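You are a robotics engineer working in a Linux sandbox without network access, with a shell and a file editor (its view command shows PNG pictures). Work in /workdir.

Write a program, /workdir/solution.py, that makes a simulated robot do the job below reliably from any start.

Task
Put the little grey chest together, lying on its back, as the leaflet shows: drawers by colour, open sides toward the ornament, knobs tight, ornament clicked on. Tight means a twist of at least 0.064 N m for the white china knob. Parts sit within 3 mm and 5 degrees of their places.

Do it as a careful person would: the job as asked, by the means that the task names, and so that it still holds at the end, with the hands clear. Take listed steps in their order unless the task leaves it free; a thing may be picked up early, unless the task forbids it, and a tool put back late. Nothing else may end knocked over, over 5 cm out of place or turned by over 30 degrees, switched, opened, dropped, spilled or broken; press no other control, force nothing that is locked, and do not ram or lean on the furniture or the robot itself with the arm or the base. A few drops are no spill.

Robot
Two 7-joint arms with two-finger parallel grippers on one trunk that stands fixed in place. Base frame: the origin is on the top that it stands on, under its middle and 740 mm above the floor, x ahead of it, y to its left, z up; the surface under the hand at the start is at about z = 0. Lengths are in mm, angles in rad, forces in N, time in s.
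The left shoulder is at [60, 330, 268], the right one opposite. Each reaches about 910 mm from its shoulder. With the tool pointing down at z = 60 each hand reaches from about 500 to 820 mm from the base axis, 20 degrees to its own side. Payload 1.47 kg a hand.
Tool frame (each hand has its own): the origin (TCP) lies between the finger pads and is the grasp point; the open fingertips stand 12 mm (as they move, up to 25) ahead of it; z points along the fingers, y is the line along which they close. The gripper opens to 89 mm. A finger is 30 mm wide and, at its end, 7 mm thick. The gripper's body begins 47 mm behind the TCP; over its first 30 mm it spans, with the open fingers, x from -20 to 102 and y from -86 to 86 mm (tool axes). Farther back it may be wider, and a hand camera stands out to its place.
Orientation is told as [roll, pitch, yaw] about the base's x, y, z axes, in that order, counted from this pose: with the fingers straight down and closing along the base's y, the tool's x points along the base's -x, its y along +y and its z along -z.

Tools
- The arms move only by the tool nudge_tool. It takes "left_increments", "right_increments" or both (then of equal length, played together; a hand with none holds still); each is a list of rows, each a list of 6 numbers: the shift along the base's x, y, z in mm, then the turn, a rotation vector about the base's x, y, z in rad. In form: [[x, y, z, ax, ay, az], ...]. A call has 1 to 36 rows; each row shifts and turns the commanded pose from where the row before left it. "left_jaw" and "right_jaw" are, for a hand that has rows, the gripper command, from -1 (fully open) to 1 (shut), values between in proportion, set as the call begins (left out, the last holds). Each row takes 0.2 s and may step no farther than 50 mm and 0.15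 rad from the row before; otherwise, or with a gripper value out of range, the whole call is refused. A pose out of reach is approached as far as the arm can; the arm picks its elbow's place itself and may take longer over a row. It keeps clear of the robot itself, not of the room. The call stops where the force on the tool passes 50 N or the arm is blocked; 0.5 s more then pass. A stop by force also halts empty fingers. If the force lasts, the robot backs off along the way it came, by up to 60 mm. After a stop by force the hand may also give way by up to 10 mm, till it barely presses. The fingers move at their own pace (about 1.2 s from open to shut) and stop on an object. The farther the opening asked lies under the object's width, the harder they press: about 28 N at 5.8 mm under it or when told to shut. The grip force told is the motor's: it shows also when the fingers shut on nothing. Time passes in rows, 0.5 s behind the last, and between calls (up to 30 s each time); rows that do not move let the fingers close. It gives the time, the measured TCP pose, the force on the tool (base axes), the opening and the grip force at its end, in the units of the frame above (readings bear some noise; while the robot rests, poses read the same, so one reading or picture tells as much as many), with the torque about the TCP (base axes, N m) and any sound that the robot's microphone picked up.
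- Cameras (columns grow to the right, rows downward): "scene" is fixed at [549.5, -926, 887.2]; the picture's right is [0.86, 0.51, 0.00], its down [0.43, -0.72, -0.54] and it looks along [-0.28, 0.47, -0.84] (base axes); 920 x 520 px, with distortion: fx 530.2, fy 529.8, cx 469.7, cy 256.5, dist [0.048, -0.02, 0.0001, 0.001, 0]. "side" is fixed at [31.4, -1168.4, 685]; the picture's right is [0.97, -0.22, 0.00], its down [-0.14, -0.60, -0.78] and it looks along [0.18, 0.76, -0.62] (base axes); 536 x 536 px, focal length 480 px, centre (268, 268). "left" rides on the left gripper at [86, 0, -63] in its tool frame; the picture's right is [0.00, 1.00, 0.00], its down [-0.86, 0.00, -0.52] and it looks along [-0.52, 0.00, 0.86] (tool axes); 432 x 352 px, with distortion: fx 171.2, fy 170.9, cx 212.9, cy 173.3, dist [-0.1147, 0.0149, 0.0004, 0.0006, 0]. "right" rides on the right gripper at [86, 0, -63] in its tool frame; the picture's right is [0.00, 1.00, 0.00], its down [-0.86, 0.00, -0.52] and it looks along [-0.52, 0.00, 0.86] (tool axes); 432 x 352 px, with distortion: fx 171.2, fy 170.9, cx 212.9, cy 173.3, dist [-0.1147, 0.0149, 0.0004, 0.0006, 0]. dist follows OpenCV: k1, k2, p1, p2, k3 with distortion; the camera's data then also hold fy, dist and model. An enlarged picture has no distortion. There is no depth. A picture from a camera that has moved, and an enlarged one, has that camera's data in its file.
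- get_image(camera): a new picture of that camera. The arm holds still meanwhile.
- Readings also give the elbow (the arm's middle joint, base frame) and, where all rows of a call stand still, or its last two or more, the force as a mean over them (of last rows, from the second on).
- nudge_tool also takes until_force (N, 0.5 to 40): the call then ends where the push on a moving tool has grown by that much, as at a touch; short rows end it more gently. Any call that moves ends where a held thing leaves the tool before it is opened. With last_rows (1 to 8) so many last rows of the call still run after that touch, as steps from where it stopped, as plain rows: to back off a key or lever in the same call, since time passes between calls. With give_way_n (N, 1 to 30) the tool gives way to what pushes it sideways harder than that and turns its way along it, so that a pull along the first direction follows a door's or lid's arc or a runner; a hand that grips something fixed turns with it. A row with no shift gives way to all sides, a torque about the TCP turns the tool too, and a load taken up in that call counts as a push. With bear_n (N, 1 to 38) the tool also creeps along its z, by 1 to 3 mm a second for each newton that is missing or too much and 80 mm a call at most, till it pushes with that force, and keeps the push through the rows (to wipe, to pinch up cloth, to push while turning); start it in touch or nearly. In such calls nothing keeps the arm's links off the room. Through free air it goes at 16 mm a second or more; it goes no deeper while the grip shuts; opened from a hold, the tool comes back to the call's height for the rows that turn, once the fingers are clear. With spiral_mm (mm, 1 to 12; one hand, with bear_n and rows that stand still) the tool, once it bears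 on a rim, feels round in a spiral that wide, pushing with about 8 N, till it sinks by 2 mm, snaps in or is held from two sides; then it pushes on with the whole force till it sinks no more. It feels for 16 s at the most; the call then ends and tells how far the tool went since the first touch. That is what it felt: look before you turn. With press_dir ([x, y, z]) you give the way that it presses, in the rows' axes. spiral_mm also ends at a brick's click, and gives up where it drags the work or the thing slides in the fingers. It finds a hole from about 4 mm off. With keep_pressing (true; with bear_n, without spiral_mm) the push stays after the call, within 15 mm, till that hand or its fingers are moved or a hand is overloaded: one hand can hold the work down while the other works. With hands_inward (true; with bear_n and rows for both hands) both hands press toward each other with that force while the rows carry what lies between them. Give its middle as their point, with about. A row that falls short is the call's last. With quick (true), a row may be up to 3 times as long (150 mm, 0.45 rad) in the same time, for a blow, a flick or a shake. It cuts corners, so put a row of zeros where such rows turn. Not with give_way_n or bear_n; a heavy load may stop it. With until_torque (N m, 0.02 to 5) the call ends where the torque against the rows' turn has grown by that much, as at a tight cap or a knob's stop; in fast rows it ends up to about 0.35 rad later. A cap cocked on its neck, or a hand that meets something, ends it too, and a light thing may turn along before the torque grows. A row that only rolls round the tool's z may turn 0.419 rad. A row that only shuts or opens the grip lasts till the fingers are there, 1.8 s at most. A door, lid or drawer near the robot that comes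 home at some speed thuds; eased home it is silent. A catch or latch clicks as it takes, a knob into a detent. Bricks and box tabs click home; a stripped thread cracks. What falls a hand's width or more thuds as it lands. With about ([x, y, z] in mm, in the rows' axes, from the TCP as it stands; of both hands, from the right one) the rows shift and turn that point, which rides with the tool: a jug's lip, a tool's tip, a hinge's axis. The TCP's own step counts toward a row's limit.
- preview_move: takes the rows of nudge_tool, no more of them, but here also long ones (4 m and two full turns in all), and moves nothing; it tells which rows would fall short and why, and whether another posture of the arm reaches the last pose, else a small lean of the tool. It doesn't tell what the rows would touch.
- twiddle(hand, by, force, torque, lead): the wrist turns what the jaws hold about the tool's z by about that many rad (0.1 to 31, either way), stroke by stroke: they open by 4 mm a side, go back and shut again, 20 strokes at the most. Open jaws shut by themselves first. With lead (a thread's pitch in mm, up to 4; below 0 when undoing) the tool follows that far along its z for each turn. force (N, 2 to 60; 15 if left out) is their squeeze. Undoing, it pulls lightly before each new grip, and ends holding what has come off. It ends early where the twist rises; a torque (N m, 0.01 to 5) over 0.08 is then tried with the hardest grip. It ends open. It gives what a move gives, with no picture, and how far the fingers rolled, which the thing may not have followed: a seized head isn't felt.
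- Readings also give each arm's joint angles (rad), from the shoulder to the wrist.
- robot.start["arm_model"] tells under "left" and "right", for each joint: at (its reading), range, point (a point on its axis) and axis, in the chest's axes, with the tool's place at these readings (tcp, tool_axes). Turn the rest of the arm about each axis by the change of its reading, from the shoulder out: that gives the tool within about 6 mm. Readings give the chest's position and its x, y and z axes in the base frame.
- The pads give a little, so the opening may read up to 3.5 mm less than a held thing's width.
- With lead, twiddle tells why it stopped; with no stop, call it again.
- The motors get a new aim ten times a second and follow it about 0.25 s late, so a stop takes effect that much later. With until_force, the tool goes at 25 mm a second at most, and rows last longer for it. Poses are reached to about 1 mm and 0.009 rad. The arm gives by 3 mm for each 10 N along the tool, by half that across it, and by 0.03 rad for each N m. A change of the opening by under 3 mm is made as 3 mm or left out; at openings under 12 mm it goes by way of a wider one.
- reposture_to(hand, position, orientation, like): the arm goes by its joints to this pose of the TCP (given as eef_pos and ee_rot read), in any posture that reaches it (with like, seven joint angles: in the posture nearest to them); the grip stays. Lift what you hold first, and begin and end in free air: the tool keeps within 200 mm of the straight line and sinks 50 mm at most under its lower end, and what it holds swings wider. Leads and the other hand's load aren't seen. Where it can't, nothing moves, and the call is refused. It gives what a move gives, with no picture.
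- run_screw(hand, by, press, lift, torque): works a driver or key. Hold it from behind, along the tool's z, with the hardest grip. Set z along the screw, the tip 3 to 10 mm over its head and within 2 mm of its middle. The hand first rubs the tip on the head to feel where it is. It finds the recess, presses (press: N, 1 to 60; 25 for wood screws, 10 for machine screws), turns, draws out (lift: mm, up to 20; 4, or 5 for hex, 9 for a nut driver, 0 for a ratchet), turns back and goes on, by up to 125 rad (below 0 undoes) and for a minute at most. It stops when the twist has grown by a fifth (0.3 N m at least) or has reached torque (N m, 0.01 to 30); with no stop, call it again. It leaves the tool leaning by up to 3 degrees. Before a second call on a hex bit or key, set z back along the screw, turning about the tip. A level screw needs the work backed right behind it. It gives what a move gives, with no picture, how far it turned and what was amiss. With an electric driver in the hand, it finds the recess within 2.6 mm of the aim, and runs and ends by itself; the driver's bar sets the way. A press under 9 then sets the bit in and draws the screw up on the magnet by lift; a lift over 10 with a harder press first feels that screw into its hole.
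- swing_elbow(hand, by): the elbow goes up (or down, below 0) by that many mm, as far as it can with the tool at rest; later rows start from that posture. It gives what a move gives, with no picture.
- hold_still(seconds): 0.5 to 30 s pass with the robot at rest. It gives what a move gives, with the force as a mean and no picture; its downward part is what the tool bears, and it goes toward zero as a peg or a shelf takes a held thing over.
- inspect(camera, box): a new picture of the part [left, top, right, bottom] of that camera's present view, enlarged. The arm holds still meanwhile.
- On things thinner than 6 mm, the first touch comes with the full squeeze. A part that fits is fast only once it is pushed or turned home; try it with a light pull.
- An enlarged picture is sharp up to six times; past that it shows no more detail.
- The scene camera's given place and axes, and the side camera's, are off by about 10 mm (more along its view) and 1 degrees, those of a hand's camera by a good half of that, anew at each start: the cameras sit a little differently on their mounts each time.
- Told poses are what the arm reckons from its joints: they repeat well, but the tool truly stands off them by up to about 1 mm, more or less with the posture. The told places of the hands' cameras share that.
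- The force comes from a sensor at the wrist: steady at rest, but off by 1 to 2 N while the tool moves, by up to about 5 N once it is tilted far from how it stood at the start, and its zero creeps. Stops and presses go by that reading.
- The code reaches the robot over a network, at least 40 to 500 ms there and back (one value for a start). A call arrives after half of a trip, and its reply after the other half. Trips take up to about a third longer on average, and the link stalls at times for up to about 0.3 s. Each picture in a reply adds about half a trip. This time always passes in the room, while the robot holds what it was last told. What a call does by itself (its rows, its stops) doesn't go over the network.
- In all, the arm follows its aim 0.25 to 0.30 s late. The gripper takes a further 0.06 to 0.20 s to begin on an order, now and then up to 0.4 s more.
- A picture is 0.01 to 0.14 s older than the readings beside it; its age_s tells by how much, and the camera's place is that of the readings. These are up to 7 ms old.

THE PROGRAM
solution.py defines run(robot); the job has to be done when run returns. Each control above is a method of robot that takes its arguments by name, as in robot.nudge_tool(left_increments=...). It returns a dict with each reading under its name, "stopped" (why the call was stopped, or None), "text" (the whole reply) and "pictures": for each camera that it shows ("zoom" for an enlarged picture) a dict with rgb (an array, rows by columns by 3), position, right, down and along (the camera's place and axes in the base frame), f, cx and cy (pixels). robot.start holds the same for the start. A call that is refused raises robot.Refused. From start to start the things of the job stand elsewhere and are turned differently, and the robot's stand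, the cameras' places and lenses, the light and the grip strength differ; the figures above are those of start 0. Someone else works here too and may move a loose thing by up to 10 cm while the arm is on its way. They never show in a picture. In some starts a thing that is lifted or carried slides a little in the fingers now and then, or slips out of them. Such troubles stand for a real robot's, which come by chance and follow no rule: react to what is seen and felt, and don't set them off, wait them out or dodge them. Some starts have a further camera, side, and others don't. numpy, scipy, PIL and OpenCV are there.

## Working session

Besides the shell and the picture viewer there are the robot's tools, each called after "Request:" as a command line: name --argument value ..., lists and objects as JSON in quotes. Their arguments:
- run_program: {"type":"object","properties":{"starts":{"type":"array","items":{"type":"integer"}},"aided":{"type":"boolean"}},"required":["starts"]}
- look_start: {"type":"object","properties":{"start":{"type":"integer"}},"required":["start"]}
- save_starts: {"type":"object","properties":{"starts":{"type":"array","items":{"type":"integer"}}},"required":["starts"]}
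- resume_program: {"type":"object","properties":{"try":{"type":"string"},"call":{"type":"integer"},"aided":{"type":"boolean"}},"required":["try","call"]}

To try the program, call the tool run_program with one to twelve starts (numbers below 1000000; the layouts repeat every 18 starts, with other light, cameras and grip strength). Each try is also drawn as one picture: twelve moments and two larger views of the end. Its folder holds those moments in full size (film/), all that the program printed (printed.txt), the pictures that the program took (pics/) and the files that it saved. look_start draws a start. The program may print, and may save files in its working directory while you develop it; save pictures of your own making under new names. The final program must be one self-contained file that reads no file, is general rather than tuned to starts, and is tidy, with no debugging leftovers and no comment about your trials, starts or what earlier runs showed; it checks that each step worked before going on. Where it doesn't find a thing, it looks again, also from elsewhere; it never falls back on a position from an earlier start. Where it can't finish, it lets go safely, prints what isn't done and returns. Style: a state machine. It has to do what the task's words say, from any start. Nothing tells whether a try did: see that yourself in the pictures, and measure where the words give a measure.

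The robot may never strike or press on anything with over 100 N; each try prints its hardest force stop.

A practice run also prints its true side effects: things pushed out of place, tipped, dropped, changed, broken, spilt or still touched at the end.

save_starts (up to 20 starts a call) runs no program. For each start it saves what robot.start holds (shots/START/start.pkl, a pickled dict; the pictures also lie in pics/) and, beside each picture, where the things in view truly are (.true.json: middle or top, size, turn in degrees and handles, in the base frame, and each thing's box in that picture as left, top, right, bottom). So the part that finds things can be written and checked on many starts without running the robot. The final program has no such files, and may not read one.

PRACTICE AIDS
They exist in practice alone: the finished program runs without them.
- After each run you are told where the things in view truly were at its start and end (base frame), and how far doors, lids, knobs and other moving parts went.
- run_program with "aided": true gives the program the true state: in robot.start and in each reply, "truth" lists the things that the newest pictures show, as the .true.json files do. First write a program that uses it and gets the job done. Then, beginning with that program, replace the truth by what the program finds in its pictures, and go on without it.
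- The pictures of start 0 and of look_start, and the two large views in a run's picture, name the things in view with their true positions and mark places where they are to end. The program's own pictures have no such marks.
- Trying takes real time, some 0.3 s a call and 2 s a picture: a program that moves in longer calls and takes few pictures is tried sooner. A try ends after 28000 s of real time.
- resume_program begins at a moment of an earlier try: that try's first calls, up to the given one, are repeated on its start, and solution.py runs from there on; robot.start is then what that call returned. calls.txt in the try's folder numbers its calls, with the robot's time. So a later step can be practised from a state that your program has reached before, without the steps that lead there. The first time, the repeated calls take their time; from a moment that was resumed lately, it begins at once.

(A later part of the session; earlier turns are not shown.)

Request:
run_program --starts '[1,2,4,6,8,10,11,14]' --aided true

```text
start 1: the program ran to its end; ended at 1278 s after 632 calls; force stops 1, the hardest at 50 N; side effects: none; picture: runs/024_start1/film.png
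truly, at the start (base frame, mm): little grey chest middle [296.0, 204.0, 39.0], turned -84.0 degrees; long divider middle [447.0, -2.0, 41.0], turned -72.0 degrees; short divider middle [371.0, -27.0, 41.0], turned -72.0 degrees; short divider middle [409.0, -15.0, 41.0], turned -72.0 degrees; small pink drawer middle [442.0, 444.0, 40.0], turned -110.0 degrees; small yellow drawer middle [209.0, 439.0, 40.0], turned -24.0 degrees; small green drawer middle [311.0, 519.0, 40.0], turned -94.0 degrees; small teal drawer middle [383.0, 565.0, 40.0], turned -175.0 degrees; small blue drawer middle [175.0, 532.0, 40.0], turned 6.0 degrees; small purple drawer middle [360.0, 415.0, 40.0], turned -69.0 degrees; white china knob middle [94.0, 217.0, 13.0], turned -6.0 degrees; white china knob middle [47.0, 109.0, 13.0], turned 45.0 degrees; white china knob middle [260.0, -131.0, 13.0], turned 138.0 degrees; white china knob middle [251.0, 40.0, 13.0], turned -95.0 degrees; white china knob middle [195.0, 51.0, 13.0], turned -119.0 degrees; white china knob middle [262.0, -26.0, 13.0], turned 14.0 degrees
truly, at the end (base frame, mm): little grey chest middle [296.0, 204.0, 39.0], turned -84.0 degrees; long divider middle [289.0, 203.0, 38.0], turned -84.0 degrees; short divider middle [286.0, 235.0, 38.0], turned 6.0 degrees; short divider middle [293.0, 171.0, 38.0], turned 6.0 degrees; small pink drawer middle [361.0, -273.0, 40.0], turned -122.0 degrees; small yellow drawer middle [317.0, 206.0, 45.0], turned -84.0 degrees; small green drawer middle [324.0, 143.0, 45.0], turned -84.0 degrees; small teal drawer middle [383.0, 565.0, 40.0], turned -175.0 degrees; small blue drawer middle [175.0, 532.0, 40.0], turned 6.0 degrees; small purple drawer middle [342.0, 395.0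, 40.0], turned -118.0 degrees; white china knob middle [94.0, 217.0, 13.0], turned -6.0 degrees; white china knob middle [47.0, 109.0, 13.0], turned 45.0 degrees; white china knob middle [260.0, -131.0, 13.0], turned 138.0 degrees; white china knob middle [251.0, 40.0, 13.0], turned -95.0 degrees; white china knob middle [195.0, 51.0, 13.0], turned -119.0 degrees; white china knob middle [262.0, -26.0, 13.0], turned 14.0 degrees
ose now lies on the row's line, as far along as the tool got
solution.py:1520: UserWarning: Gimbal lock detected. Setting third angle to zero since it is not possible to uniquely determine all angles.
  self.cross(arm, reach.joints, reach.high)
PICK: the left short divider left the fingers
PICK: the pink drawer left the fingers
SET_ASIDE: the left hand fell short: stopped in row 4 (left hand): the force on the tool changed by as much as was asked; the commanded pose now lies on the row's line, as far along as the tool got
SET_ASIDE: the left hand fell short: stopped in row 6 (left hand): the arm was blocked (hand on something outside); the commanded pose is now the measured one
SET_ASIDE: the left hand fell short: stopped in row 5 (left hand): the arm was blocked (hand on something outside); the commanded pose is now the measured one
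SET_ASIDE: the left hand fell short: stopped in row 5 (left hand): the arm was blocked (hand on something outside); the commanded pose is now the measured one
SET_ASIDE: the left hand fell short: stopped in row 5 (left hand): the arm was blocked (hand on something outside); the commanded pose is now the measured one
SET_ASIDE: the left hand fell short: stopped in row 5 (left hand): the arm was blocked (hand on something outside); the commanded pose is now the measured one
SET_ASIDE: the left hand fell short: stopped in row 5 (left hand): the arm was blocked (hand on something outside); the commanded pose is now the measured one
SET_ASIDE: the left hand fell short: stopped in row 5 (left hand): the arm was blocked (hand on something outside); the commanded pose is now the measured one
SET_ASIDE: the left hand fell short: stopped in row 5 (left hand): the arm was blocked (hand on something outside); the commanded pose is now the measured one
SET_ASIDE: the left hand fell short: stopped in row 5 (left hand): the arm was blocked (hand on something outside); the commanded pose is now the measured one
SET_ASIDE: the left hand fell short: stopped in row 5 (left hand): the arm was blocked (hand on something outside); the commanded pose is now the measured one
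SET_ASIDE: the left hand fell short: stopped in row 5 (left hand): the arm was blocked (hand on something outside); the commanded pose is now the measured one
Not done: pink drawer, purple drawer, blue drawer, teal drawer, green drawer's knob, yellow drawer's knob, pink drawer's knob, purple drawer's knob, blue drawer's knob, teal drawer's knob, ornament
real time 1264 calls 632

start 2: the program ran to its end; ended at 319 s after 162 calls; force stops 0; side effects: wm leaflet was pushed out of place; picture: runs/024_start2/film.png
truly, at the start (base frame, mm): little grey chest middle [288.0, 216.0, 39.0], turned 0.0 degrees; long divider middle [465.0, -21.0, 41.0], turned -101.0 degrees; short divider middle [387.0, -6.0, 41.0], turned -101.0 degrees; short divider middle [426.0, -14.0, 41.0], turned -101.0 degrees; small pink drawer middle [457.0, 410.0, 40.0], turned 30.0 degrees; small yellow drawer middle [139.0, 470.0, 40.0], turned -20.0 degrees; small green drawer middle [349.0, 522.0, 40.0], turned 33.0 degrees; small teal drawer middle [514.0, 507.0, 40.0], turned -15.0 degrees; small blue drawer middle [249.0, 533.0, 40.0], turned -107.0 degrees; small purple drawer middle [350.0, 369.0, 40.0], turned -30.0 degrees; white china knob middle [188.0, 2.0, 13.0], turned -124.0 degrees; white china knob middle [135.0, -19.0, 13.0], turned -145.0 degrees; white china knob middle [298.0, -102.0, 13.0], turned -24.0 degrees; white china knob middle [207.0, 66.0, 13.0], turned -165.0 degrees; white china knob middle [310.0, -26.0, 13.0], turned -98.0 degrees; white china knob middle [269.0, 33.0, 13.0], turned 170.0 degrees
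truly, at the end (base frame, mm): little grey chest middle [288.0, 216.0, 39.0], turned 0.0 degrees; long divider middle [465.0, -508.0, 3.0], turned -88.0 degrees; short divider middle [387.0, -6.0, 41.0], turned -101.0 degrees; short divider middle [426.0, -14.0, 41.0], turned -101.0 degrees; small pink drawer middle [457.0, 410.0, 40.0], turned 30.0 degrees; small yellow drawer middle [139.0, 470.0, 40.0], turned -20.0 degrees; small green drawer middle [349.0, 522.0, 40.0], turned 33.0 degrees; small teal drawer middle [514.0, 507.0, 40.0], turned -15.0 degrees; small blue drawer middle [249.0, 533.0, 40.0], turned -107.0 degrees; small purple drawer middle [350.0, 369.0, 40.0], turned -30.0 degrees; white china knob middle [188.0, 2.0, 13.0], turned -124.0 degrees; white china knob middle [135.0, -19.0, 13.0], turned -145.0 degrees; white china knob middle [298.0, -102.0, 13.0], turned -24.0 degrees; white china knob middle [207.0, 66.0, 13.0], turned -165.0 degrees; white china knob middle [310.0, -26.0, 13.0], turned -98.0 degrees; white china knob middle [269.0, 33.0, 13.0], turned 170.0 degrees
PICK: the long divider left the fingers
SET_ASIDE: the right hand fell short: stopped in row 3 (right hand): the arm was blocked (hand on something outside); the commanded pose is now the measured one
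SET_ASIDE: the right hand fell short: stopped in row 4 (right hand): the arm was blocked (hand on something outside); the commanded pose is now the measured one
SET_ASIDE: the right hand fell short: stopped in row 4 (right hand): the arm was blocked (hand on something outside); the commanded pose is now the measured one
SET_ASIDE: the right hand fell short: stopped in row 3 (right hand): the arm was blocked (hand on something outside); the commanded pose is now the measured one
SET_ASIDE: the right hand fell short: stopped in row 3 (right hand): the arm was blocked (hand on something outside); the commanded pose is now the measured one
SET_ASIDE: the right hand fell short: stopped in row 3 (right hand): the arm was blocked (hand on something outside); the commanded pose is now the measured one
SET_ASIDE: the right hand fell short: stopped in row 3 (right hand): the arm was blocked (hand on something outside); the commanded pose is now the measured one
SET_ASIDE: the right hand fell short: stopped in row 3 (right hand): the arm was blocked (hand on something outside); the commanded pose is now the measured one
SET_ASIDE: the right hand fell short: stopped in row 3 (right hand): the arm was blocked (hand on something outside); the commanded pose is now the measured one
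SET_ASIDE: the right hand fell short: stopped in row 3 (right hand): the arm was blocked (hand on something outside); the commanded pose is now the measured one
SET_ASIDE: the right hand fell short: stopped in row 3 (right hand): the arm was blocked (hand on something outside); the commanded pose is now the measured one
SET_ASIDE: the right hand fell short: stopped in row 3 (right hand): the arm was blocked (hand on something outside); the commanded pose is now the measured one
Not done: long divider, right short divider, left short divider, green drawer, yellow drawer, pink drawer, purple drawer, blue drawer, teal drawer, green drawer's knob, yellow drawer's knob, pink drawer's knob, purple drawer's knob, blue drawer's knob, teal drawer's knob, ornament
real time 419 calls 162

start 4: the program ran to its end; ended at 1934 s after 956 calls; force stops 0; side effects: none; picture: runs/024_start4/film.png
truly, at the start (base frame, mm): little grey chest middle [329.0, -251.0, 39.0], turned -90.0 degrees; long divider middle [447.0, -540.0, 41.0], turned -85.0 degrees; short divider middle [367.0, -547.0, 41.0], turned -85.0 degrees; short divider middle [407.0, -544.0, 41.0], turned -85.0 degrees; small pink drawer middle [431.0, -93.0, 40.0], turned 88.0 degrees; small yellow drawer middle [113.0, -218.0, 40.0], turned -45.0 degrees; small green drawer middle [208.0, -57.0, 40.0], turned -102.0 degrees; small teal drawer middle [331.0, 43.0, 40.0], turned 128.0 degrees; small blue drawer middle [109.0, -84.0, 40.0], turned 71.0 degrees; small purple drawer middle [345.0, -40.0, 40.0], turned -86.0 degrees; white china knob middle [185.0, -365.0, 13.0], turned 172.0 degrees; white china knob middle [115.0, -511.0, 13.0], turned 10.0 degrees; white china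 knob middle [162.0, -558.0, 13.0], turned 99.0 degrees; white china knob middle [302.0, -396.0, 13.0], turned 131.0 degrees; white china knob middle [218.0, -493.0, 13.0], turned -85.0 degrees; white china knob middle [307.0, -611.0, 13.0], turned -28.0 degrees
truly, at the end (base frame, mm): little grey chest middle [329.0, -251.0, 39.0], turned -90.0 degrees; long divider middle [321.0, -251.0, 38.0], turned -90.0 degrees; short divider middle [322.0, -219.0, 38.0], turned 0.0 degrees; short divider middle [321.0, -284.0, 38.0], turned 0.0 degrees; small pink drawer middle [351.0, -187.0, 45.0], turned -90.0 degrees; small yellow drawer middle [350.0, -252.0, 45.0], turned -90.0 degrees; small green drawer middle [350.0, -315.0, 45.0], turned -90.0 degrees; small teal drawer middle [331.0, 43.0, 40.0], turned 128.0 degrees; small blue drawer middle [109.0, -84.0, 40.0], turned 71.0 degrees; small purple drawer middle [434.0, 105.0, 40.0], turned -90.0 degrees; white china knob middle [185.0, -365.0, 13.0], turned 172.0 degrees; white china knob middle [115.0, -511.0, 13.0], turned 10.0 degrees; white china knob middle [162.0, -558.0, 13.0], turned 99.0 degrees; white china knob middle [302.0, -396.0, 13.0], turned 131.0 degrees; white china knob middle [218.0, -493.0, 13.0], turned -85.0 degrees; white china knob middle [307.0, -611.0, 13.0], turned -28.0 degrees
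 along as the tool got
PICK: the right hand fell short: stopped in row 8 (right hand): the force on the tool changed by as much as was asked; the commanded pose now lies on the row's line, as far along as the tool got
PICK: the right hand fell short: out of reach
PICK: the pink drawer lies otherwise than it did
PICK: the fingers closed to 0 mm, not on the purple drawer
PICK: the purple drawer left the fingers
solution.py:1520: UserWarning: Gimbal lock detected. Setting third angle to zero since it is not possible to uniquely determine all angles.
  self.cross(arm, reach.joints, reach.high)
SET_ASIDE: the left hand fell short: stopped in row 5 (left hand): the arm was blocked (hand on something outside); the commanded pose is now the measured one
SET_ASIDE: the left hand fell short: stopped in row 5 (left hand): the arm was blocked (hand on something outside); the commanded pose is now the measured one
SET_ASIDE: the left hand fell short: stopped in row 5 (left hand): the arm was blocked (hand on something outside); the commanded pose is now the measured one
SET_ASIDE: the left hand fell short: stopped in row 4 (left hand): the arm was blocked (hand on something outside); the commanded pose is now the measured one
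SET_ASIDE: the left hand fell short: stopped in row 5 (left hand): the arm was blocked; the commanded pose is now the measured one
SET_ASIDE: the left hand fell short: stopped in row 4 (left hand): the arm was blocked (hand on something outside); the commanded pose is now the measured one
SET_ASIDE: the left hand fell short: stopped in row 4 (left hand): the arm was blocked (hand on something outside); the commanded pose is now the measured one
SET_ASIDE: the left hand fell short: stopped in row 5 (left hand): the arm was blocked (hand on something outside); the commanded pose is now the measured one
SET_ASIDE: the left hand fell short: stopped in row 4 (left hand): the arm was blocked (hand on something outside); the commanded pose is now the measured one
SET_ASIDE: the left hand fell short: stopped in row 4 (left hand): the arm was blocked (hand on something outside); the commanded pose is now the measured one
SET_ASIDE: the left hand fell short: stopped in row 5 (left hand): the arm was blocked; the commanded pose is now the measured one
Not done: purple drawer, blue drawer, teal drawer, green drawer's knob, yellow drawer's knob, pink drawer's knob, purple drawer's knob, blue drawer's knob, teal drawer's knob, ornament
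real time 1720 calls 956

start 6: the program ran to its end; ended at 2773 s after 1262 calls; force stops 0; side effects: none; picture: runs/024_start6/film.png
truly, at the start (base frame, mm): little grey chest middle [321.0, -406.0, 39.0], turned 175.0 degrees; long divider middle [468.0, -663.0, 41.0], turned -85.0 degrees; short divider middle [388.0, -671.0, 41.0], turned -85.0 degrees; short divider middle [428.0, -667.0, 41.0], turned -85.0 degrees; small pink drawer middle [432.0, -235.0, 40.0], turned -92.0 degrees; small yellow drawer middle [222.0, -240.0, 40.0], turned 31.0 degrees; small green drawer middle [310.0, -83.0, 40.0], turned 109.0 degrees; small teal drawer middle [478.0, -108.0, 40.0], turned 10.0 degrees; small blue drawer middle [107.0, -173.0, 40.0], turned -64.0 degrees; small purple drawer middle [327.0, -185.0, 40.0], turned -89.0 degrees; white china knob middle [121.0, -463.0, 13.0], turned -85.0 degrees; white china knob middle [168.0, -641.0, 13.0], turned 35.0 degrees; white china knob middle [210.0, -567.0, 13.0], turned 166.0 degrees; white china knob middle [397.0, -566.0, 13.0], turned 109.0 degrees; white china knob middle [276.0, -570.0, 13.0], turned 78.0 degrees; white china knob middle [350.0, -758.0, 13.0], turned -36.0 degrees
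truly, at the end (base frame, mm): little grey chest middle [321.0, -406.0, 39.0], turned 175.0 degrees; long divider middle [322.0, -400.0, 38.0], turned 175.0 degrees; short divider middle [290.0, -396.0, 38.0], turned -95.0 degrees; short divider middle [353.0, -402.0, 38.0], turned -95.0 degrees; small pink drawer middle [382.0, -433.0, 45.0], turned 175.0 degrees; small yellow drawer middle [319.0, -428.0, 45.0], turned 175.0 degrees; small green drawer middle [255.0, -421.0, 45.0], turned 175.0 degrees; small teal drawer middle [387.0, -378.0, 45.0], turned 175.0 degrees; small blue drawer middle [325.0, -372.0, 45.0], turned 175.0 degrees; small purple drawer middle [261.0, -366.0, 45.0], turned 175.0 degrees; white china knob middle [121.0, -463.0, 13.0], turned -85.0 degrees; white china knob middle [168.0, -641.0, 13.0], turned 35.0 degrees; white china knob middle [210.0, -567.0, 13.0], turned 166.0 degrees; white china knob middle [397.0, -566.0, 13.0], turned 109.0 degrees; white china knob middle [276.0, -570.0, 13.0], turned 78.0 degrees; white china knob middle [346.0, -759.0, 13.0], turned -36.0 degrees
PICK: the long divider left the fingers
SET_ASIDE: the right hand fell short: out of reach
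SET_ASIDE: the right arm finds no way across
PICK: what lies there does not look like the long divider
solution.py:1520: UserWarning: Gimbal lock detected. Setting third angle to zero since it is not possible to uniquely determine all angles.
  self.cross(arm, reach.joints, reach.high)
PICK: the long divider is not where it was
PICK: what lies there does not look like the long divider
PICK: the right short divider left the fingers
SET_ASIDE: the right short divider left the fingers
solution.py:1498: UserWarning: Gimbal lock detected. Setting third angle to zero since it is not possible to uniquely determine all angles.
  arm.reposture(posture, goal if posture is joints else None)
PICK: what lies there does not look like the left short divider
PICK: the left short divider left the fingers
PICK: the green drawer left the fingers
PICK: the yellow drawer left the fingers
PICK: the yellow drawer lies otherwise than it did
PICK: the yellow drawer lies otherwise than it did
PICK: the pink drawer left the fingers
PICK: the pink drawer left the fingers
SET_ASIDE: the blue drawer left the fingers
SET_ASIDE: the blue drawer left the fingers
Not done: green drawer's knob, yellow drawer's knob, pink drawer's knob, purple drawer's knob, blue drawer's knob, teal drawer's knob, ornament
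real time 2356 calls 1262

start 8: the program ran to its end; ended at 1655 s after 738 calls; force stops 0; side effects: none; picture: runs/024_start8/film.png
truly, at the start (base frame, mm): little grey chest middle [323.0, -251.0, 39.0], turned -176.0 degrees; long divider middle [415.0, -448.0, 41.0], turned -56.0 degrees; short divider middle [348.0, -492.0, 41.0], turned -56.0 degrees; short divider middle [382.0, -470.0, 41.0], turned -56.0 degrees; small pink drawer middle [417.0, -104.0, 40.0], turned -69.0 degrees; small yellow drawer middle [84.0, -163.0, 40.0], turned -133.0 degrees; small green drawer middle [198.0, -76.0, 40.0], turned 107.0 degrees; small teal drawer middle [301.0, 44.0, 40.0], turned -92.0 degrees; small blue drawer middle [165.0, 37.0, 40.0], turned -11.0 degrees; small purple drawer middle [307.0, -92.0, 40.0], turned -107.0 degrees; white china knob middle [166.0, -451.0, 13.0], turned -136.0 degrees; white china knob middle [131.0, -536.0, 13.0], turned 53.0 degrees; white china knob middle [200.0, -651.0, 13.0], turned 177.0 degrees; white china knob middle [151.0, -385.0, 13.0], turned -2.0 degrees; white china knob middle [272.0, -402.0, 13.0], turned -77.0 degrees; white china knob middle [251.0, -536.0, 13.0], turned -92.0 degrees
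truly, at the end (base frame, mm): little grey chest middle [323.0, -251.0, 39.0], turned -176.0 degrees; long divider middle [323.0, -245.0, 38.0], turned 4.0 degrees; short divider middle [291.0, -247.0, 38.0], turned -86.0 degrees; short divider middle [355.0, -242.0, 38.0], turned -86.0 degrees; small pink drawer middle [418.0, -110.0, 40.0], turned -71.0 degrees; small yellow drawer middle [84.0, -163.0, 40.0], turned -133.0 degrees; small green drawer middle [397.0, 66.0, 24.0], turned 179.0 degrees; small teal drawer middle [299.0, 45.0, 40.0], turned -93.0 degrees; small blue drawer middle [165.0, 37.0, 40.0], turned -11.0 degrees; small purple drawer middle [323.0, -100.0, 40.0], turned -98.0 degrees; white china knob middle [166.0, -451.0, 13.0], turned -136.0 degrees; white china knob middle [131.0, -536.0, 13.0], turned 53.0 degrees; white china knob middle [200.0, -651.0, 13.0], turned 177.0 degrees; white china knob middle [151.0, -385.0, 13.0], turned -2.0 degrees; white china knob middle [272.0, -402.0, 13.0], turned -77.0 degrees; white china knob middle [251.0, -536.0, 13.0], turned -92.0 degrees
 as much as was asked; the commanded pose now lies on the row's line, as far along as the tool got
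PICK: the left short divider left the fingers
PICK: the left short divider lies otherwise than it did
PICK: the left short divider lies otherwise than it did
PICK: the green drawer left the fingers
SET_ASIDE: the right hand fell short: stopped in row 3 (right hand): the force on the tool changed by as much as was asked; the commanded pose now lies on the row's line, as far along as the tool got
SET_ASIDE: the right hand fell short: stopped in row 3 (right hand): the force on the tool changed by as much as was asked; the commanded pose now lies on the row's line, as far along as the tool got
SET_ASIDE: the right hand fell short: stopped in row 4 (right hand): the force on the tool changed by as much as was asked; the commanded pose now lies on the row's line, as far along as the tool got
SET_ASIDE: the right hand fell short: stopped in row 5 (right hand): the force on the tool changed by as much as was asked; the commanded pose now lies on the row's line, as far along as the tool got
SET_ASIDE: the right hand fell short: stopped in row 4 (right hand): the force on the tool changed by as much as was asked; the commanded pose now lies on the row's line, as far along as the tool got
SET_ASIDE: the right hand fell short: stopped in row 4 (right hand): the force on the tool changed by as much as was asked; the commanded pose now lies on the row's line, as far along as the tool got
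SET_ASIDE: the right hand fell short: stopped in row 4 (right hand): the force on the tool changed by as much as was asked; the commanded pose now lies on the row's line, as far along as the tool got
SET_ASIDE: the right hand fell short: stopped in row 4 (right hand): the force on the tool changed by as much as was asked; the commanded pose now lies on the row's line, as far along as the tool got
SET_ASIDE: the right hand fell short: out of reach
SET_ASIDE: the right hand fell short: stopped in row 4 (right hand): the force on the tool changed by as much as was asked; the commanded pose now lies on the row's line, as far along as the tool got
PICK: the green drawer lies otherwise than it did
PICK: the green drawer lies otherwise than it did
Not done: green drawer, yellow drawer, pink drawer, purple drawer, blue drawer, teal drawer, green drawer's knob, yellow drawer's knob, pink drawer's knob, purple drawer's knob, blue drawer's knob, teal drawer's knob, ornament
real time 1545 calls 738

start 10: the program ran to its end; ended at 1226 s after 544 calls; force stops 1, the hardest at 54 N; side effects: none; picture: runs/024_start10/film.png
truly, at the start (base frame, mm): little grey chest middle [318.0, 32.0, 39.0], turned -89.0 degrees; long divider middle [423.0, -205.0, 41.0], turned -96.0 degrees; short divider middle [344.0, -197.0, 41.0], turned -96.0 degrees; short divider middle [384.0, -201.0, 41.0], turned -96.0 degrees; small pink drawer middle [428.0, 203.0, 40.0], turned -84.0 degrees; small yellow drawer middle [121.0, 143.0, 40.0], turned -125.0 degrees; small green drawer middle [382.0, 346.0, 40.0], turned -40.0 degrees; small teal drawer middle [533.0, 303.0, 40.0], turned -11.0 degrees; small blue drawer middle [293.0, 302.0, 40.0], turned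 157.0 degrees; small purple drawer middle [325.0, 217.0, 40.0], turned -157.0 degrees; white china knob middle [90.0, -46.0, 13.0], turned -140.0 degrees; white china knob middle [34.0, -112.0, 13.0], turned -1.0 degrees; white china knob middle [226.0, -281.0, 13.0], turned -146.0 degrees; white china knob middle [181.0, -59.0, 13.0], turned 103.0 degrees; white china knob middle [182.0, -130.0, 13.0], turned 87.0 degrees; white china knob middle [373.0, -312.0, 13.0], turned -17.0 degrees
truly, at the end (base frame, mm): little grey chest middle [318.0, 32.0, 39.0], turned -89.0 degrees; long divider middle [310.0, 32.0, 38.0], turned -89.0 degrees; short divider middle [310.0, -200.0, 41.0], turned -102.0 degrees; short divider middle [334.0, -199.0, 46.0], turned -101.0 degrees; small pink drawer middle [428.0, 203.0, 40.0], turned -84.0 degrees; small yellow drawer middle [121.0, 143.0, 40.0], turned -125.0 degrees; small green drawer middle [382.0, 346.0, 40.0], turned -40.0 degrees; small teal drawer middle [533.0, 303.0, 40.0], turned -11.0 degrees; small blue drawer middle [293.0, 302.0, 40.0], turned 157.0 degrees; small purple drawer middle [325.0, 217.0, 40.0], turned -157.0 degrees; white china knob middle [90.0, -46.0, 13.0], turned -140.0 degrees; white china knob middle [34.0, -112.0, 13.0], turned -1.0 degrees; white china knob middle [226.0, -281.0, 13.0], turned -146.0 degrees; white china knob middle [181.0, -59.0, 13.0], turned 103.0 degrees; white china knob middle [182.0, -130.0, 13.0], turned 87.0 degrees; white china knob middle [373.0, -312.0, 13.0], turned -17.0 degrees
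PICK: the long divider left the fingers
PICK: the right arm cannot go down from this posture
PICK: the right short divider left the fingers
PICK: the fingers closed to 13 mm, not on the right short divider
PICK: the fingers closed to 14 mm, not on the right short divider
FIND_PART: the left arm stopped on its way: stopped (left hand): the force on the tool passed its limit at 54 N (the readings are from after the stop) (hand on the robot's body); the commanded pose is now the measured one
PICK: the fingers closed to 13 mm, not on the right short divider
PICK: no hand has room to take the right short divider
PICK: no hand has room to take the right short divider
PICK: no hand has room to take the right short divider
DRAG: the left hand fell short: stopped in row 11 (left hand): the force on the tool changed by as much as was asked; the commanded pose now lies on the row's line, as far along as the tool got
PICK: no hand has room to take the right short divider
PICK: the right hand fell short: stopped in row 8 (right hand): the force on the tool changed by as much as was asked; the commanded pose now lies on the row's line, as far along as the tool got
PICK: what lies there does not look like the right short divider
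PICK: the right hand fell short: stopped in row 9 (right hand): the force on the tool changed by as much as was asked; the commanded pose now lies on the row's line, as far along as the tool got
Not done: right short divider, left short divider, green drawer, yellow drawer, pink drawer, purple drawer, blue drawer, teal drawer, green drawer's knob, yellow drawer's knob, pink drawer's knob, purple drawer's knob, blue drawer's knob, teal drawer's knob, ornament
real time 1274 calls 544

start 11: the program ran to its end; ended at 1473 s after 699 calls; force stops 0; side effects: none; picture: runs/024_start11/film.png
truly, at the start (base frame, mm): little grey chest middle [320.0, 79.0, 39.0], turned 178.0 degrees; long divider middle [425.0, -235.0, 41.0], turned -90.0 degrees; short divider middle [345.0, -235.0, 41.0], turned -90.0 degrees; short divider middle [385.0, -235.0, 41.0], turned -90.0 degrees; small pink drawer middle [447.0, 225.0, 40.0], turned -153.0 degrees; small yellow drawer middle [147.0, 208.0, 40.0], turned -123.0 degrees; small green drawer middle [346.0, 309.0, 40.0], turned 96.0 degrees; small teal drawer middle [456.0, 364.0, 40.0], turned -155.0 degrees; small blue drawer middle [227.0, 303.0, 40.0], turned 127.0 degrees; small purple drawer middle [279.0, 214.0, 40.0], turned -88.0 degrees; white china knob middle [192.0, -175.0, 13.0], turned -141.0 degrees; white china knob middle [181.0, -244.0, 13.0], turned -103.0 degrees; white china knob middle [222.0, -323.0, 13.0], turned -145.0 degrees; white china knob middle [195.0, -120.0, 13.0], turned -135.0 degrees; white china knob middle [365.0, -105.0, 13.0], turned -156.0 degrees; white china knob middle [341.0, -380.0, 13.0], turned -166.0 degrees
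truly, at the end (base frame, mm): little grey chest middle [320.0, 79.0, 39.0], turned 178.0 degrees; long divider middle [322.0, -88.0, 15.0], turned -148.0 degrees; short divider middle [345.0, -235.0, 41.0], turned -90.0 degrees; short divider middle [385.0, -235.0, 41.0], turned -90.0 degrees; small pink drawer middle [447.0, 225.0, 40.0], turned -153.0 degrees; small yellow drawer middle [147.0, 208.0, 40.0], turned -123.0 degrees; small green drawer middle [346.0, 309.0, 40.0], turned 96.0 degrees; small teal drawer middle [456.0, 364.0, 40.0], turned -155.0 degrees; small blue drawer middle [227.0, 303.0, 40.0], turned 127.0 degrees; small purple drawer middle [279.0, 214.0, 40.0], turned -88.0 degrees; white china knob middle [192.0, -175.0, 13.0], turned -141.0 degrees; white china knob middle [181.0, -244.0, 13.0], turned -103.0 degrees; white china knob middle [222.0, -323.0, 13.0], turned -145.0 degrees; white china knob middle [194.0, -120.0, 13.0], turned -136.0 degrees; white china knob middle [365.0, -107.0, 13.0], turned -157.0 degrees; white china knob middle [341.0, -380.0, 13.0], turned -166.0 degrees
PICK: the long divider left the fingers
PICK: the long divider is not where it was
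PICK: the long divider is not where it was
PICK: the long divider is not where it was
PICK: the long divider is not where it was
solution.py:1520: UserWarning: Gimbal lock detected. Setting third angle to zero since it is not possible to uniquely determine all angles.
  self.cross(arm, reach.joints, reach.high)
PICK: the long divider is not where it was
PICK: the long divider lies otherwise than it did
PICK: the long divider is not where it was
PICK: the long divider is not where it was
PICK: the long divider is not where it was
SET_ASIDE: the left hand fell short: out of reach
solution.py:1498: UserWarning: Gimbal lock detected. Setting third angle to zero since it is not possible to uniquely determine all angles.
  arm.reposture(posture, goal if posture is joints else None)
SET_ASIDE: the left hand fell short: out of reach
SET_ASIDE: the left hand fell short: out of reach
Not done: long divider, right short divider, left short divider, green drawer, yellow drawer, pink drawer, purple drawer, blue drawer, teal drawer, green drawer's knob, yellow drawer's knob, pink drawer's knob, purple drawer's knob, blue drawer's knob, teal drawer's knob, ornament
real time 1510 calls 699

start 14: the program ran to its end; ended at 838 s after 364 calls; force stops 0; side effects: none; picture: runs/024_start14/film.png
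truly, at the start (base frame, mm): little grey chest middle [335.0, 218.0, 39.0], turned -92.0 degrees; long divider middle [422.0, -6.0, 41.0], turned -82.0 degrees; short divider middle [343.0, -18.0, 41.0], turned -82.0 degrees; short divider middle [382.0, -12.0, 41.0], turned -82.0 degrees; small pink drawer middle [416.0, 387.0, 40.0], turned 46.0 degrees; small yellow drawer middle [221.0, 418.0, 40.0], turned 105.0 degrees; small green drawer middle [322.0, 505.0, 40.0], turned -118.0 degrees; small teal drawer middle [449.0, 507.0, 40.0], turned -99.0 degrees; small blue drawer middle [125.0, 417.0, 40.0], turned 144.0 degrees; small purple drawer middle [327.0, 385.0, 40.0], turned -79.0 degrees; white china knob middle [183.0, 141.0, 13.0], turned 73.0 degrees; white china knob middle [135.0, 1.0, 13.0], turned 145.0 degrees; white china knob middle [285.0, -122.0, 13.0], turned -66.0 degrees; white china knob middle [283.0, 68.0, 13.0], turned -95.0 degrees; white china knob middle [212.0, 88.0, 13.0], turned -85.0 degrees; white china knob middle [200.0, -45.0, 13.0], turned -64.0 degrees
truly, at the end (base frame, mm): little grey chest middle [335.0, 218.0, 39.0], turned -92.0 degrees; long divider middle [239.0, -85.0, 15.0], turned -84.0 degrees; short divider middle [340.0, -19.0, 41.0], turned -83.0 degrees; short divider middle [380.0, -13.0, 41.0], turned -83.0 degrees; small pink drawer middle [416.0, 387.0, 40.0], turned 46.0 degrees; small yellow drawer middle [221.0, 418.0, 40.0], turned 105.0 degrees; small green drawer middle [322.0, 505.0, 40.0], turned -118.0 degrees; small teal drawer middle [449.0, 507.0, 40.0], turned -99.0 degrees; small blue drawer middle [125.0, 417.0, 40.0], turned 144.0 degrees; small purple drawer middle [327.0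, 385.0, 40.0], turned -79.0 degrees; white china knob middle [183.0, 141.0, 13.0], turned 73.0 degrees; white china knob middle [135.0, 1.0, 13.0], turned 145.0 degrees; white china knob middle [282.0, -127.0, 13.0], turned -64.0 degrees; white china knob middle [283.0, 68.0, 13.0], turned -95.0 degrees; white china knob middle [212.0, 88.0, 13.0], turned -85.0 degrees; white china knob middle [200.0, -45.0, 13.0], turned -64.0 degrees
PICK: the long divider left the fingers
PICK: no hand has room to take the long divider
PICK: no hand has room to take the long divider
solution.py:1520: UserWarning: Gimbal lock detected. Setting third angle to zero since it is not possible to uniquely determine all angles.
  self.cross(arm, reach.joints, reach.high)
SET_ASIDE: the left hand fell short: out of reach
SET_ASIDE: the left hand fell short: out of reach
solution.py:1498: UserWarning: Gimbal lock detected. Setting third angle to zero since it is not possible to uniquely determine all angles.
  arm.reposture(posture, goal if posture is joints else None)
solution.py:516: UserWarning: Gimbal lock detected. Setting third angle to zero since it is not possible to uniquely determine all angles.
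  self.reposture(joints, goal, halvings - 1)
SET_ASIDE: the left hand fell short: out of reach
SET_ASIDE: the left hand fell short: out of reach
SET_ASIDE: the left hand fell short: out of reach
SET_ASIDE: the left hand fell short: out of reach
PICK: the long divider is not where it was
SET_ASIDE: the left hand fell short: stopped in row 4 (left hand): the force on the tool changed by as much as was asked; the commanded pose now lies on the row's line, as far along as the tool got
PICK: the left arm finds no way across
PICK: what lies there does not look like the long divider
Not done: long divider, right short divider, left short divider, green drawer, yellow drawer, pink drawer, purple drawer, blue drawer, teal drawer, green drawer's knob, yellow drawer's knob, pink drawer's knob, purple drawer's knob, blue drawer's knob, teal drawer's knob, ornament
real time 874 calls 364
```

```bash
cd /workdir && cut -c1-220 runs/024_start2/notes.txt | head -70; cat dev/calls.py; ls runs/024_start2/ runs/024_start2/film
```

```text
[0s n0 c0 r0] SURVEY 
   chest [0.51  0.461 0.286] [0.794 0.641]
   mount left 9 0.78 [ 5.98 -3.91  2.87] [12.5 11.5 -1.6] [288.41 209.84  -0.07]
   mount right 6 0.83 [ 0.99  3.14 -0.22] [-1.   3.5 10.1] [288.91 210.     0.04]
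   find long divider [(0.6, 0.78, 207, [0.0, 0.0, 1.0])]
   find right short divider [(0.63, 0.7, 126, [0.0, 0.0, 1.0])]
   find left short divider [(0.61, 0.73, 118, [0.0, 0.0, 1.0])]
   find green drawer [(0.74, 0.89, 173, [0.0, 0.0, 1.0])]
   find yellow drawer [(0.8, 0.9, 173, [0.0, 0.0, 1.0])]
   find pink drawer [(0.82, 0.83, 162, [0.0, 0.0, 1.0])]
   find purple drawer [(0.77, 0.9, 171, [0.0, 0.0, 1.0])]
   find blue drawer [(0.74, 0.85, 170, [0.0, 0.0, 1.0])]
   find teal drawer [(0.7, 0.9, 152, [0.0, 0.0, 1.0])]
   find green drawer's knob [(0.88, 0.78, 72, [0.0, 0.0, 1.0])]
   find yellow drawer's knob [(0.87, 0.75, 73, [0.0, 0.0, 1.0])]
   find pink drawer's knob [(0.87, 0.78, 72, [0.0, 0.0, 1.0])]
   find purple drawer's knob [(0.86, 0.73, 74, [0.0, 0.0, 1.0])]
   find blue drawer's knob [(0.84, 0.78, 72, [0.0, 0.0, 1.0])]
   find teal drawer's knob [(0.82, 0.79, 73, [0.0, 0.0, 1.0])]
   find ornament [(0.8, 0.93, 87, [0.0, 0.0, 1.0])]
[105s n53 c53 r157] NEXT 
[105s n53 c53 r157] PICK long divider
   errand right [ 0.65  0.13 -0.    1.85  0.    1.16  2.41] 21 28 False [466. -21.   8.]
   seen 1.0 96 [-0.2   -0.158  0.     0.     0.    -0.   ]
   close 0.95 341 [-0.215  0.192  0.47   0.     0.     0.   ]
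   grip 6.0 [-0.07 -0.15  0.64] [ 0.1 -0.6  0.2]
   DROP long divider 126
!!! PICK: the long divider left the fingers
[154s n68 c68 r194] RECOVER long divider
[154s n68 c68 r195] FIND_PART long divider
   find long divider [(0.7, 0.52, 123, [0.0, -1.0, 0.0]), (0.58, 0.52, 123, [0.0, 1.0, 0.0]), (0.51, 0.39, 175, [0.0, 0.0, 1.0]), (0.46, 0.43, 197, [0.0, 0.0, 1.0])]
   anyhow 11 [(0.88, 312, [0.2, 1.0, 0.1]), (0.88, 312, [-0.2, -1.0, 0.1]), (0.88, 311, [0.2, 1.0, 0.1]), (0.88, 311, [-0.2, -1.0, 0.1])]
   anyhow 11 [(0.88, 312, [0.2, 1.0, 0.1]), (0.88, 312, [0.2, 1.0, 0.1]), (0.87, 311, [0.2, 1.0, 0.1]), (0.87, 310, [0.2, 1.0, 0.1])]
   anyhow 11 [(0.84, 668, [0.2, 1.0, 0.1]), (0.84, 668, [-0.2, -1.0, 0.1]), (0.84, 668, [0.2, 1.0, 0.1]), (0.84, 668, [0.2, 1.0, 0.1])]
   anyhow 11 [(0.84, 668, [0.2, 1.0, 0.1])]
   examined True 6 4 [488.  29.   3.] [486.1  28.5  27.2] [0.21 0.97 0.12]
[191s n91 c91 r258] PICK long divider
   errand right [0.71 0.53 0.11 1.26 0.   1.45 2.05] 4 -37 True [517.  39.  23.]
   seen 0.94 132 [0.156 0.316 0.    0.    0.    0.001]
   close 0.94 343 [-0.102 -0.06  -0.161 -0.001 -0.001 -0.   ]
   grip 66.0 [-0.49  0.38 -0.28] [ 0.  -0.2  0.3]
[241s n109 c109 r310] SET_ASIDE long divider
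   refused 3 [ 1.27 -0.61 -0.45  1.64  1.3   0.12  2.22] [ 1.53 -1.18 -0.72  1.83  1.99 -0.54  2.28]
!!! SET_ASIDE: the right hand fell short: stopped in row 3 (right hand): the arm was blocked (hand on something outside); the commanded pose is now the measured one
[254s n118 c117 r327] RECOVER long divider
[254s n118 c117 r327] REROUTE long divider
[254s n118 c117 r329] SET_ASIDE long divider
!!! SET_ASIDE: the right hand fell short: stopped in row 4 (right hand): the arm was blocked (hand on something outside); the commanded pose is now the measured one
[257s n121 c120 r333] RECOVER long divider
[257s n121 c120 r333] REROUTE long divider
[257s n121 c120 r338] SET_ASIDE long divider
!!! SET_ASIDE: the right hand fell short: stopped in row 4 (right hand): the arm was blocked (hand on something outside); the commanded pose is now the measured one
[261s n124 c123 r342] RECOVER long divider
[261s n124 c123 r342] REROUTE long divider
[261s n124 c123 r346] SET_ASIDE long divider
!!! SET_ASIDE: the right hand fell short: stopped in row 3 (right hand): the arm was blocked (hand on something outside); the commanded pose is now the measured one
[265s n127 c126 r350] RECOVER long divider
[265s n127 c126 r350] REROUTE long divider
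[265s n127 c126 r352] SET_ASIDE long divider
!!! SET_ASIDE: the right hand fell short: stopped in row 3 (right hand): the arm was blocked (hand on something outside); the commanded pose is now the measured one
[269s n130 c129 r356] RECOVER long divider
[269s n130 c129 r356] REROUTE long divider
[269s n130 c129 r359] SET_ASIDE long divider
!!! SET_ASIDE: the right hand fell short: stopped in row 3 (right hand): the arm was blocked (hand on something outside); the commanded pose is now the measured one
[272s n133 c132 r364] RECOVER long divider
[272s n133 c132 r364] REROUTE long divider
[272s n133 c132 r365] SET_ASIDE long divider
!!! SET_ASIDE: the right hand fell short: stopped in row 3 (right hand): the arm was blocked (hand on something outside); the commanded pose is now the measured one
[276s n136 c135 r369] RECOVER long divider
[276s n136 c135 r369] REROUTE long divider
import sys,json,numpy as np
np.set_printoptions(suppress=True,linewidth=200,precision=3)
run,a,b=sys.argv[1],int(sys.argv[2]),int(sys.argv[3])
for l in open(f'/workdir/runs/{run}/log.jsonl'):
    d=json.loads(l); r=d['reply']; k=d['kw']
    if not a<=d['n']<=b: continue
    h=k.get('hand') or ('left' if 'left_increments' in k else 'right')
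    s=f"{d['n']} {d['name'][:7]} {h[0]} "
    if d['name']=='reposture_to': s+=f"to {np.round(k['position'])} like {np.round(k['like'],2)} "
    elif h+'_increments' in k: R=np.array(k[h+'_increments']); s+=f"{len(R)}r {R.sum(0)[:3].round(2)}{(R.sum(0)[3:]*1e3).round().astype(int)} "+' '.join(f'{x}={round(v,2) if isinstance(v,float) else v}' for x,v in k.items() if 'incr' not in x)+' '
    else: s+=str(k)+' '
    if 'refused' in r: s+='REFUSED '+r['refused']
    if h+'_eef_pos' in r and d['name']!='preview_move':
        s+=f"-> t{r['clock']} {r[h+'_eef_pos']} {r[h+'_ee_rot']} F{r[h+'_force']} T{r[h+'_ft_torque']} w{r[h+'_width']}"
        if len(sys.argv)>4: s+=f" q{np.round(r[h+'_joint angles'],2)}"
        extra=[x for x in r['text'].split('\n') if not x.startswith(('left_','right_','clock','chest','truth'))]
        s+=' '+' | '.join(extra)[:260]
    elif d['name']=='preview_move': s+=r['text'][:200]
    print(s)
runs/024_start2/:
calls.txt
film
film.png
log.jsonl
notes.txt
pics
printed.txt
snaps.pkl
solution.py

runs/024_start2/film:
00_0s.png
01_16s.png
02_36s.png
03_62s.png
04_81s.png
05_99s.png
06_134s.png
07_160s.png
08_191s.png
09_235s.png
10_276s.png
11_319s.png
```

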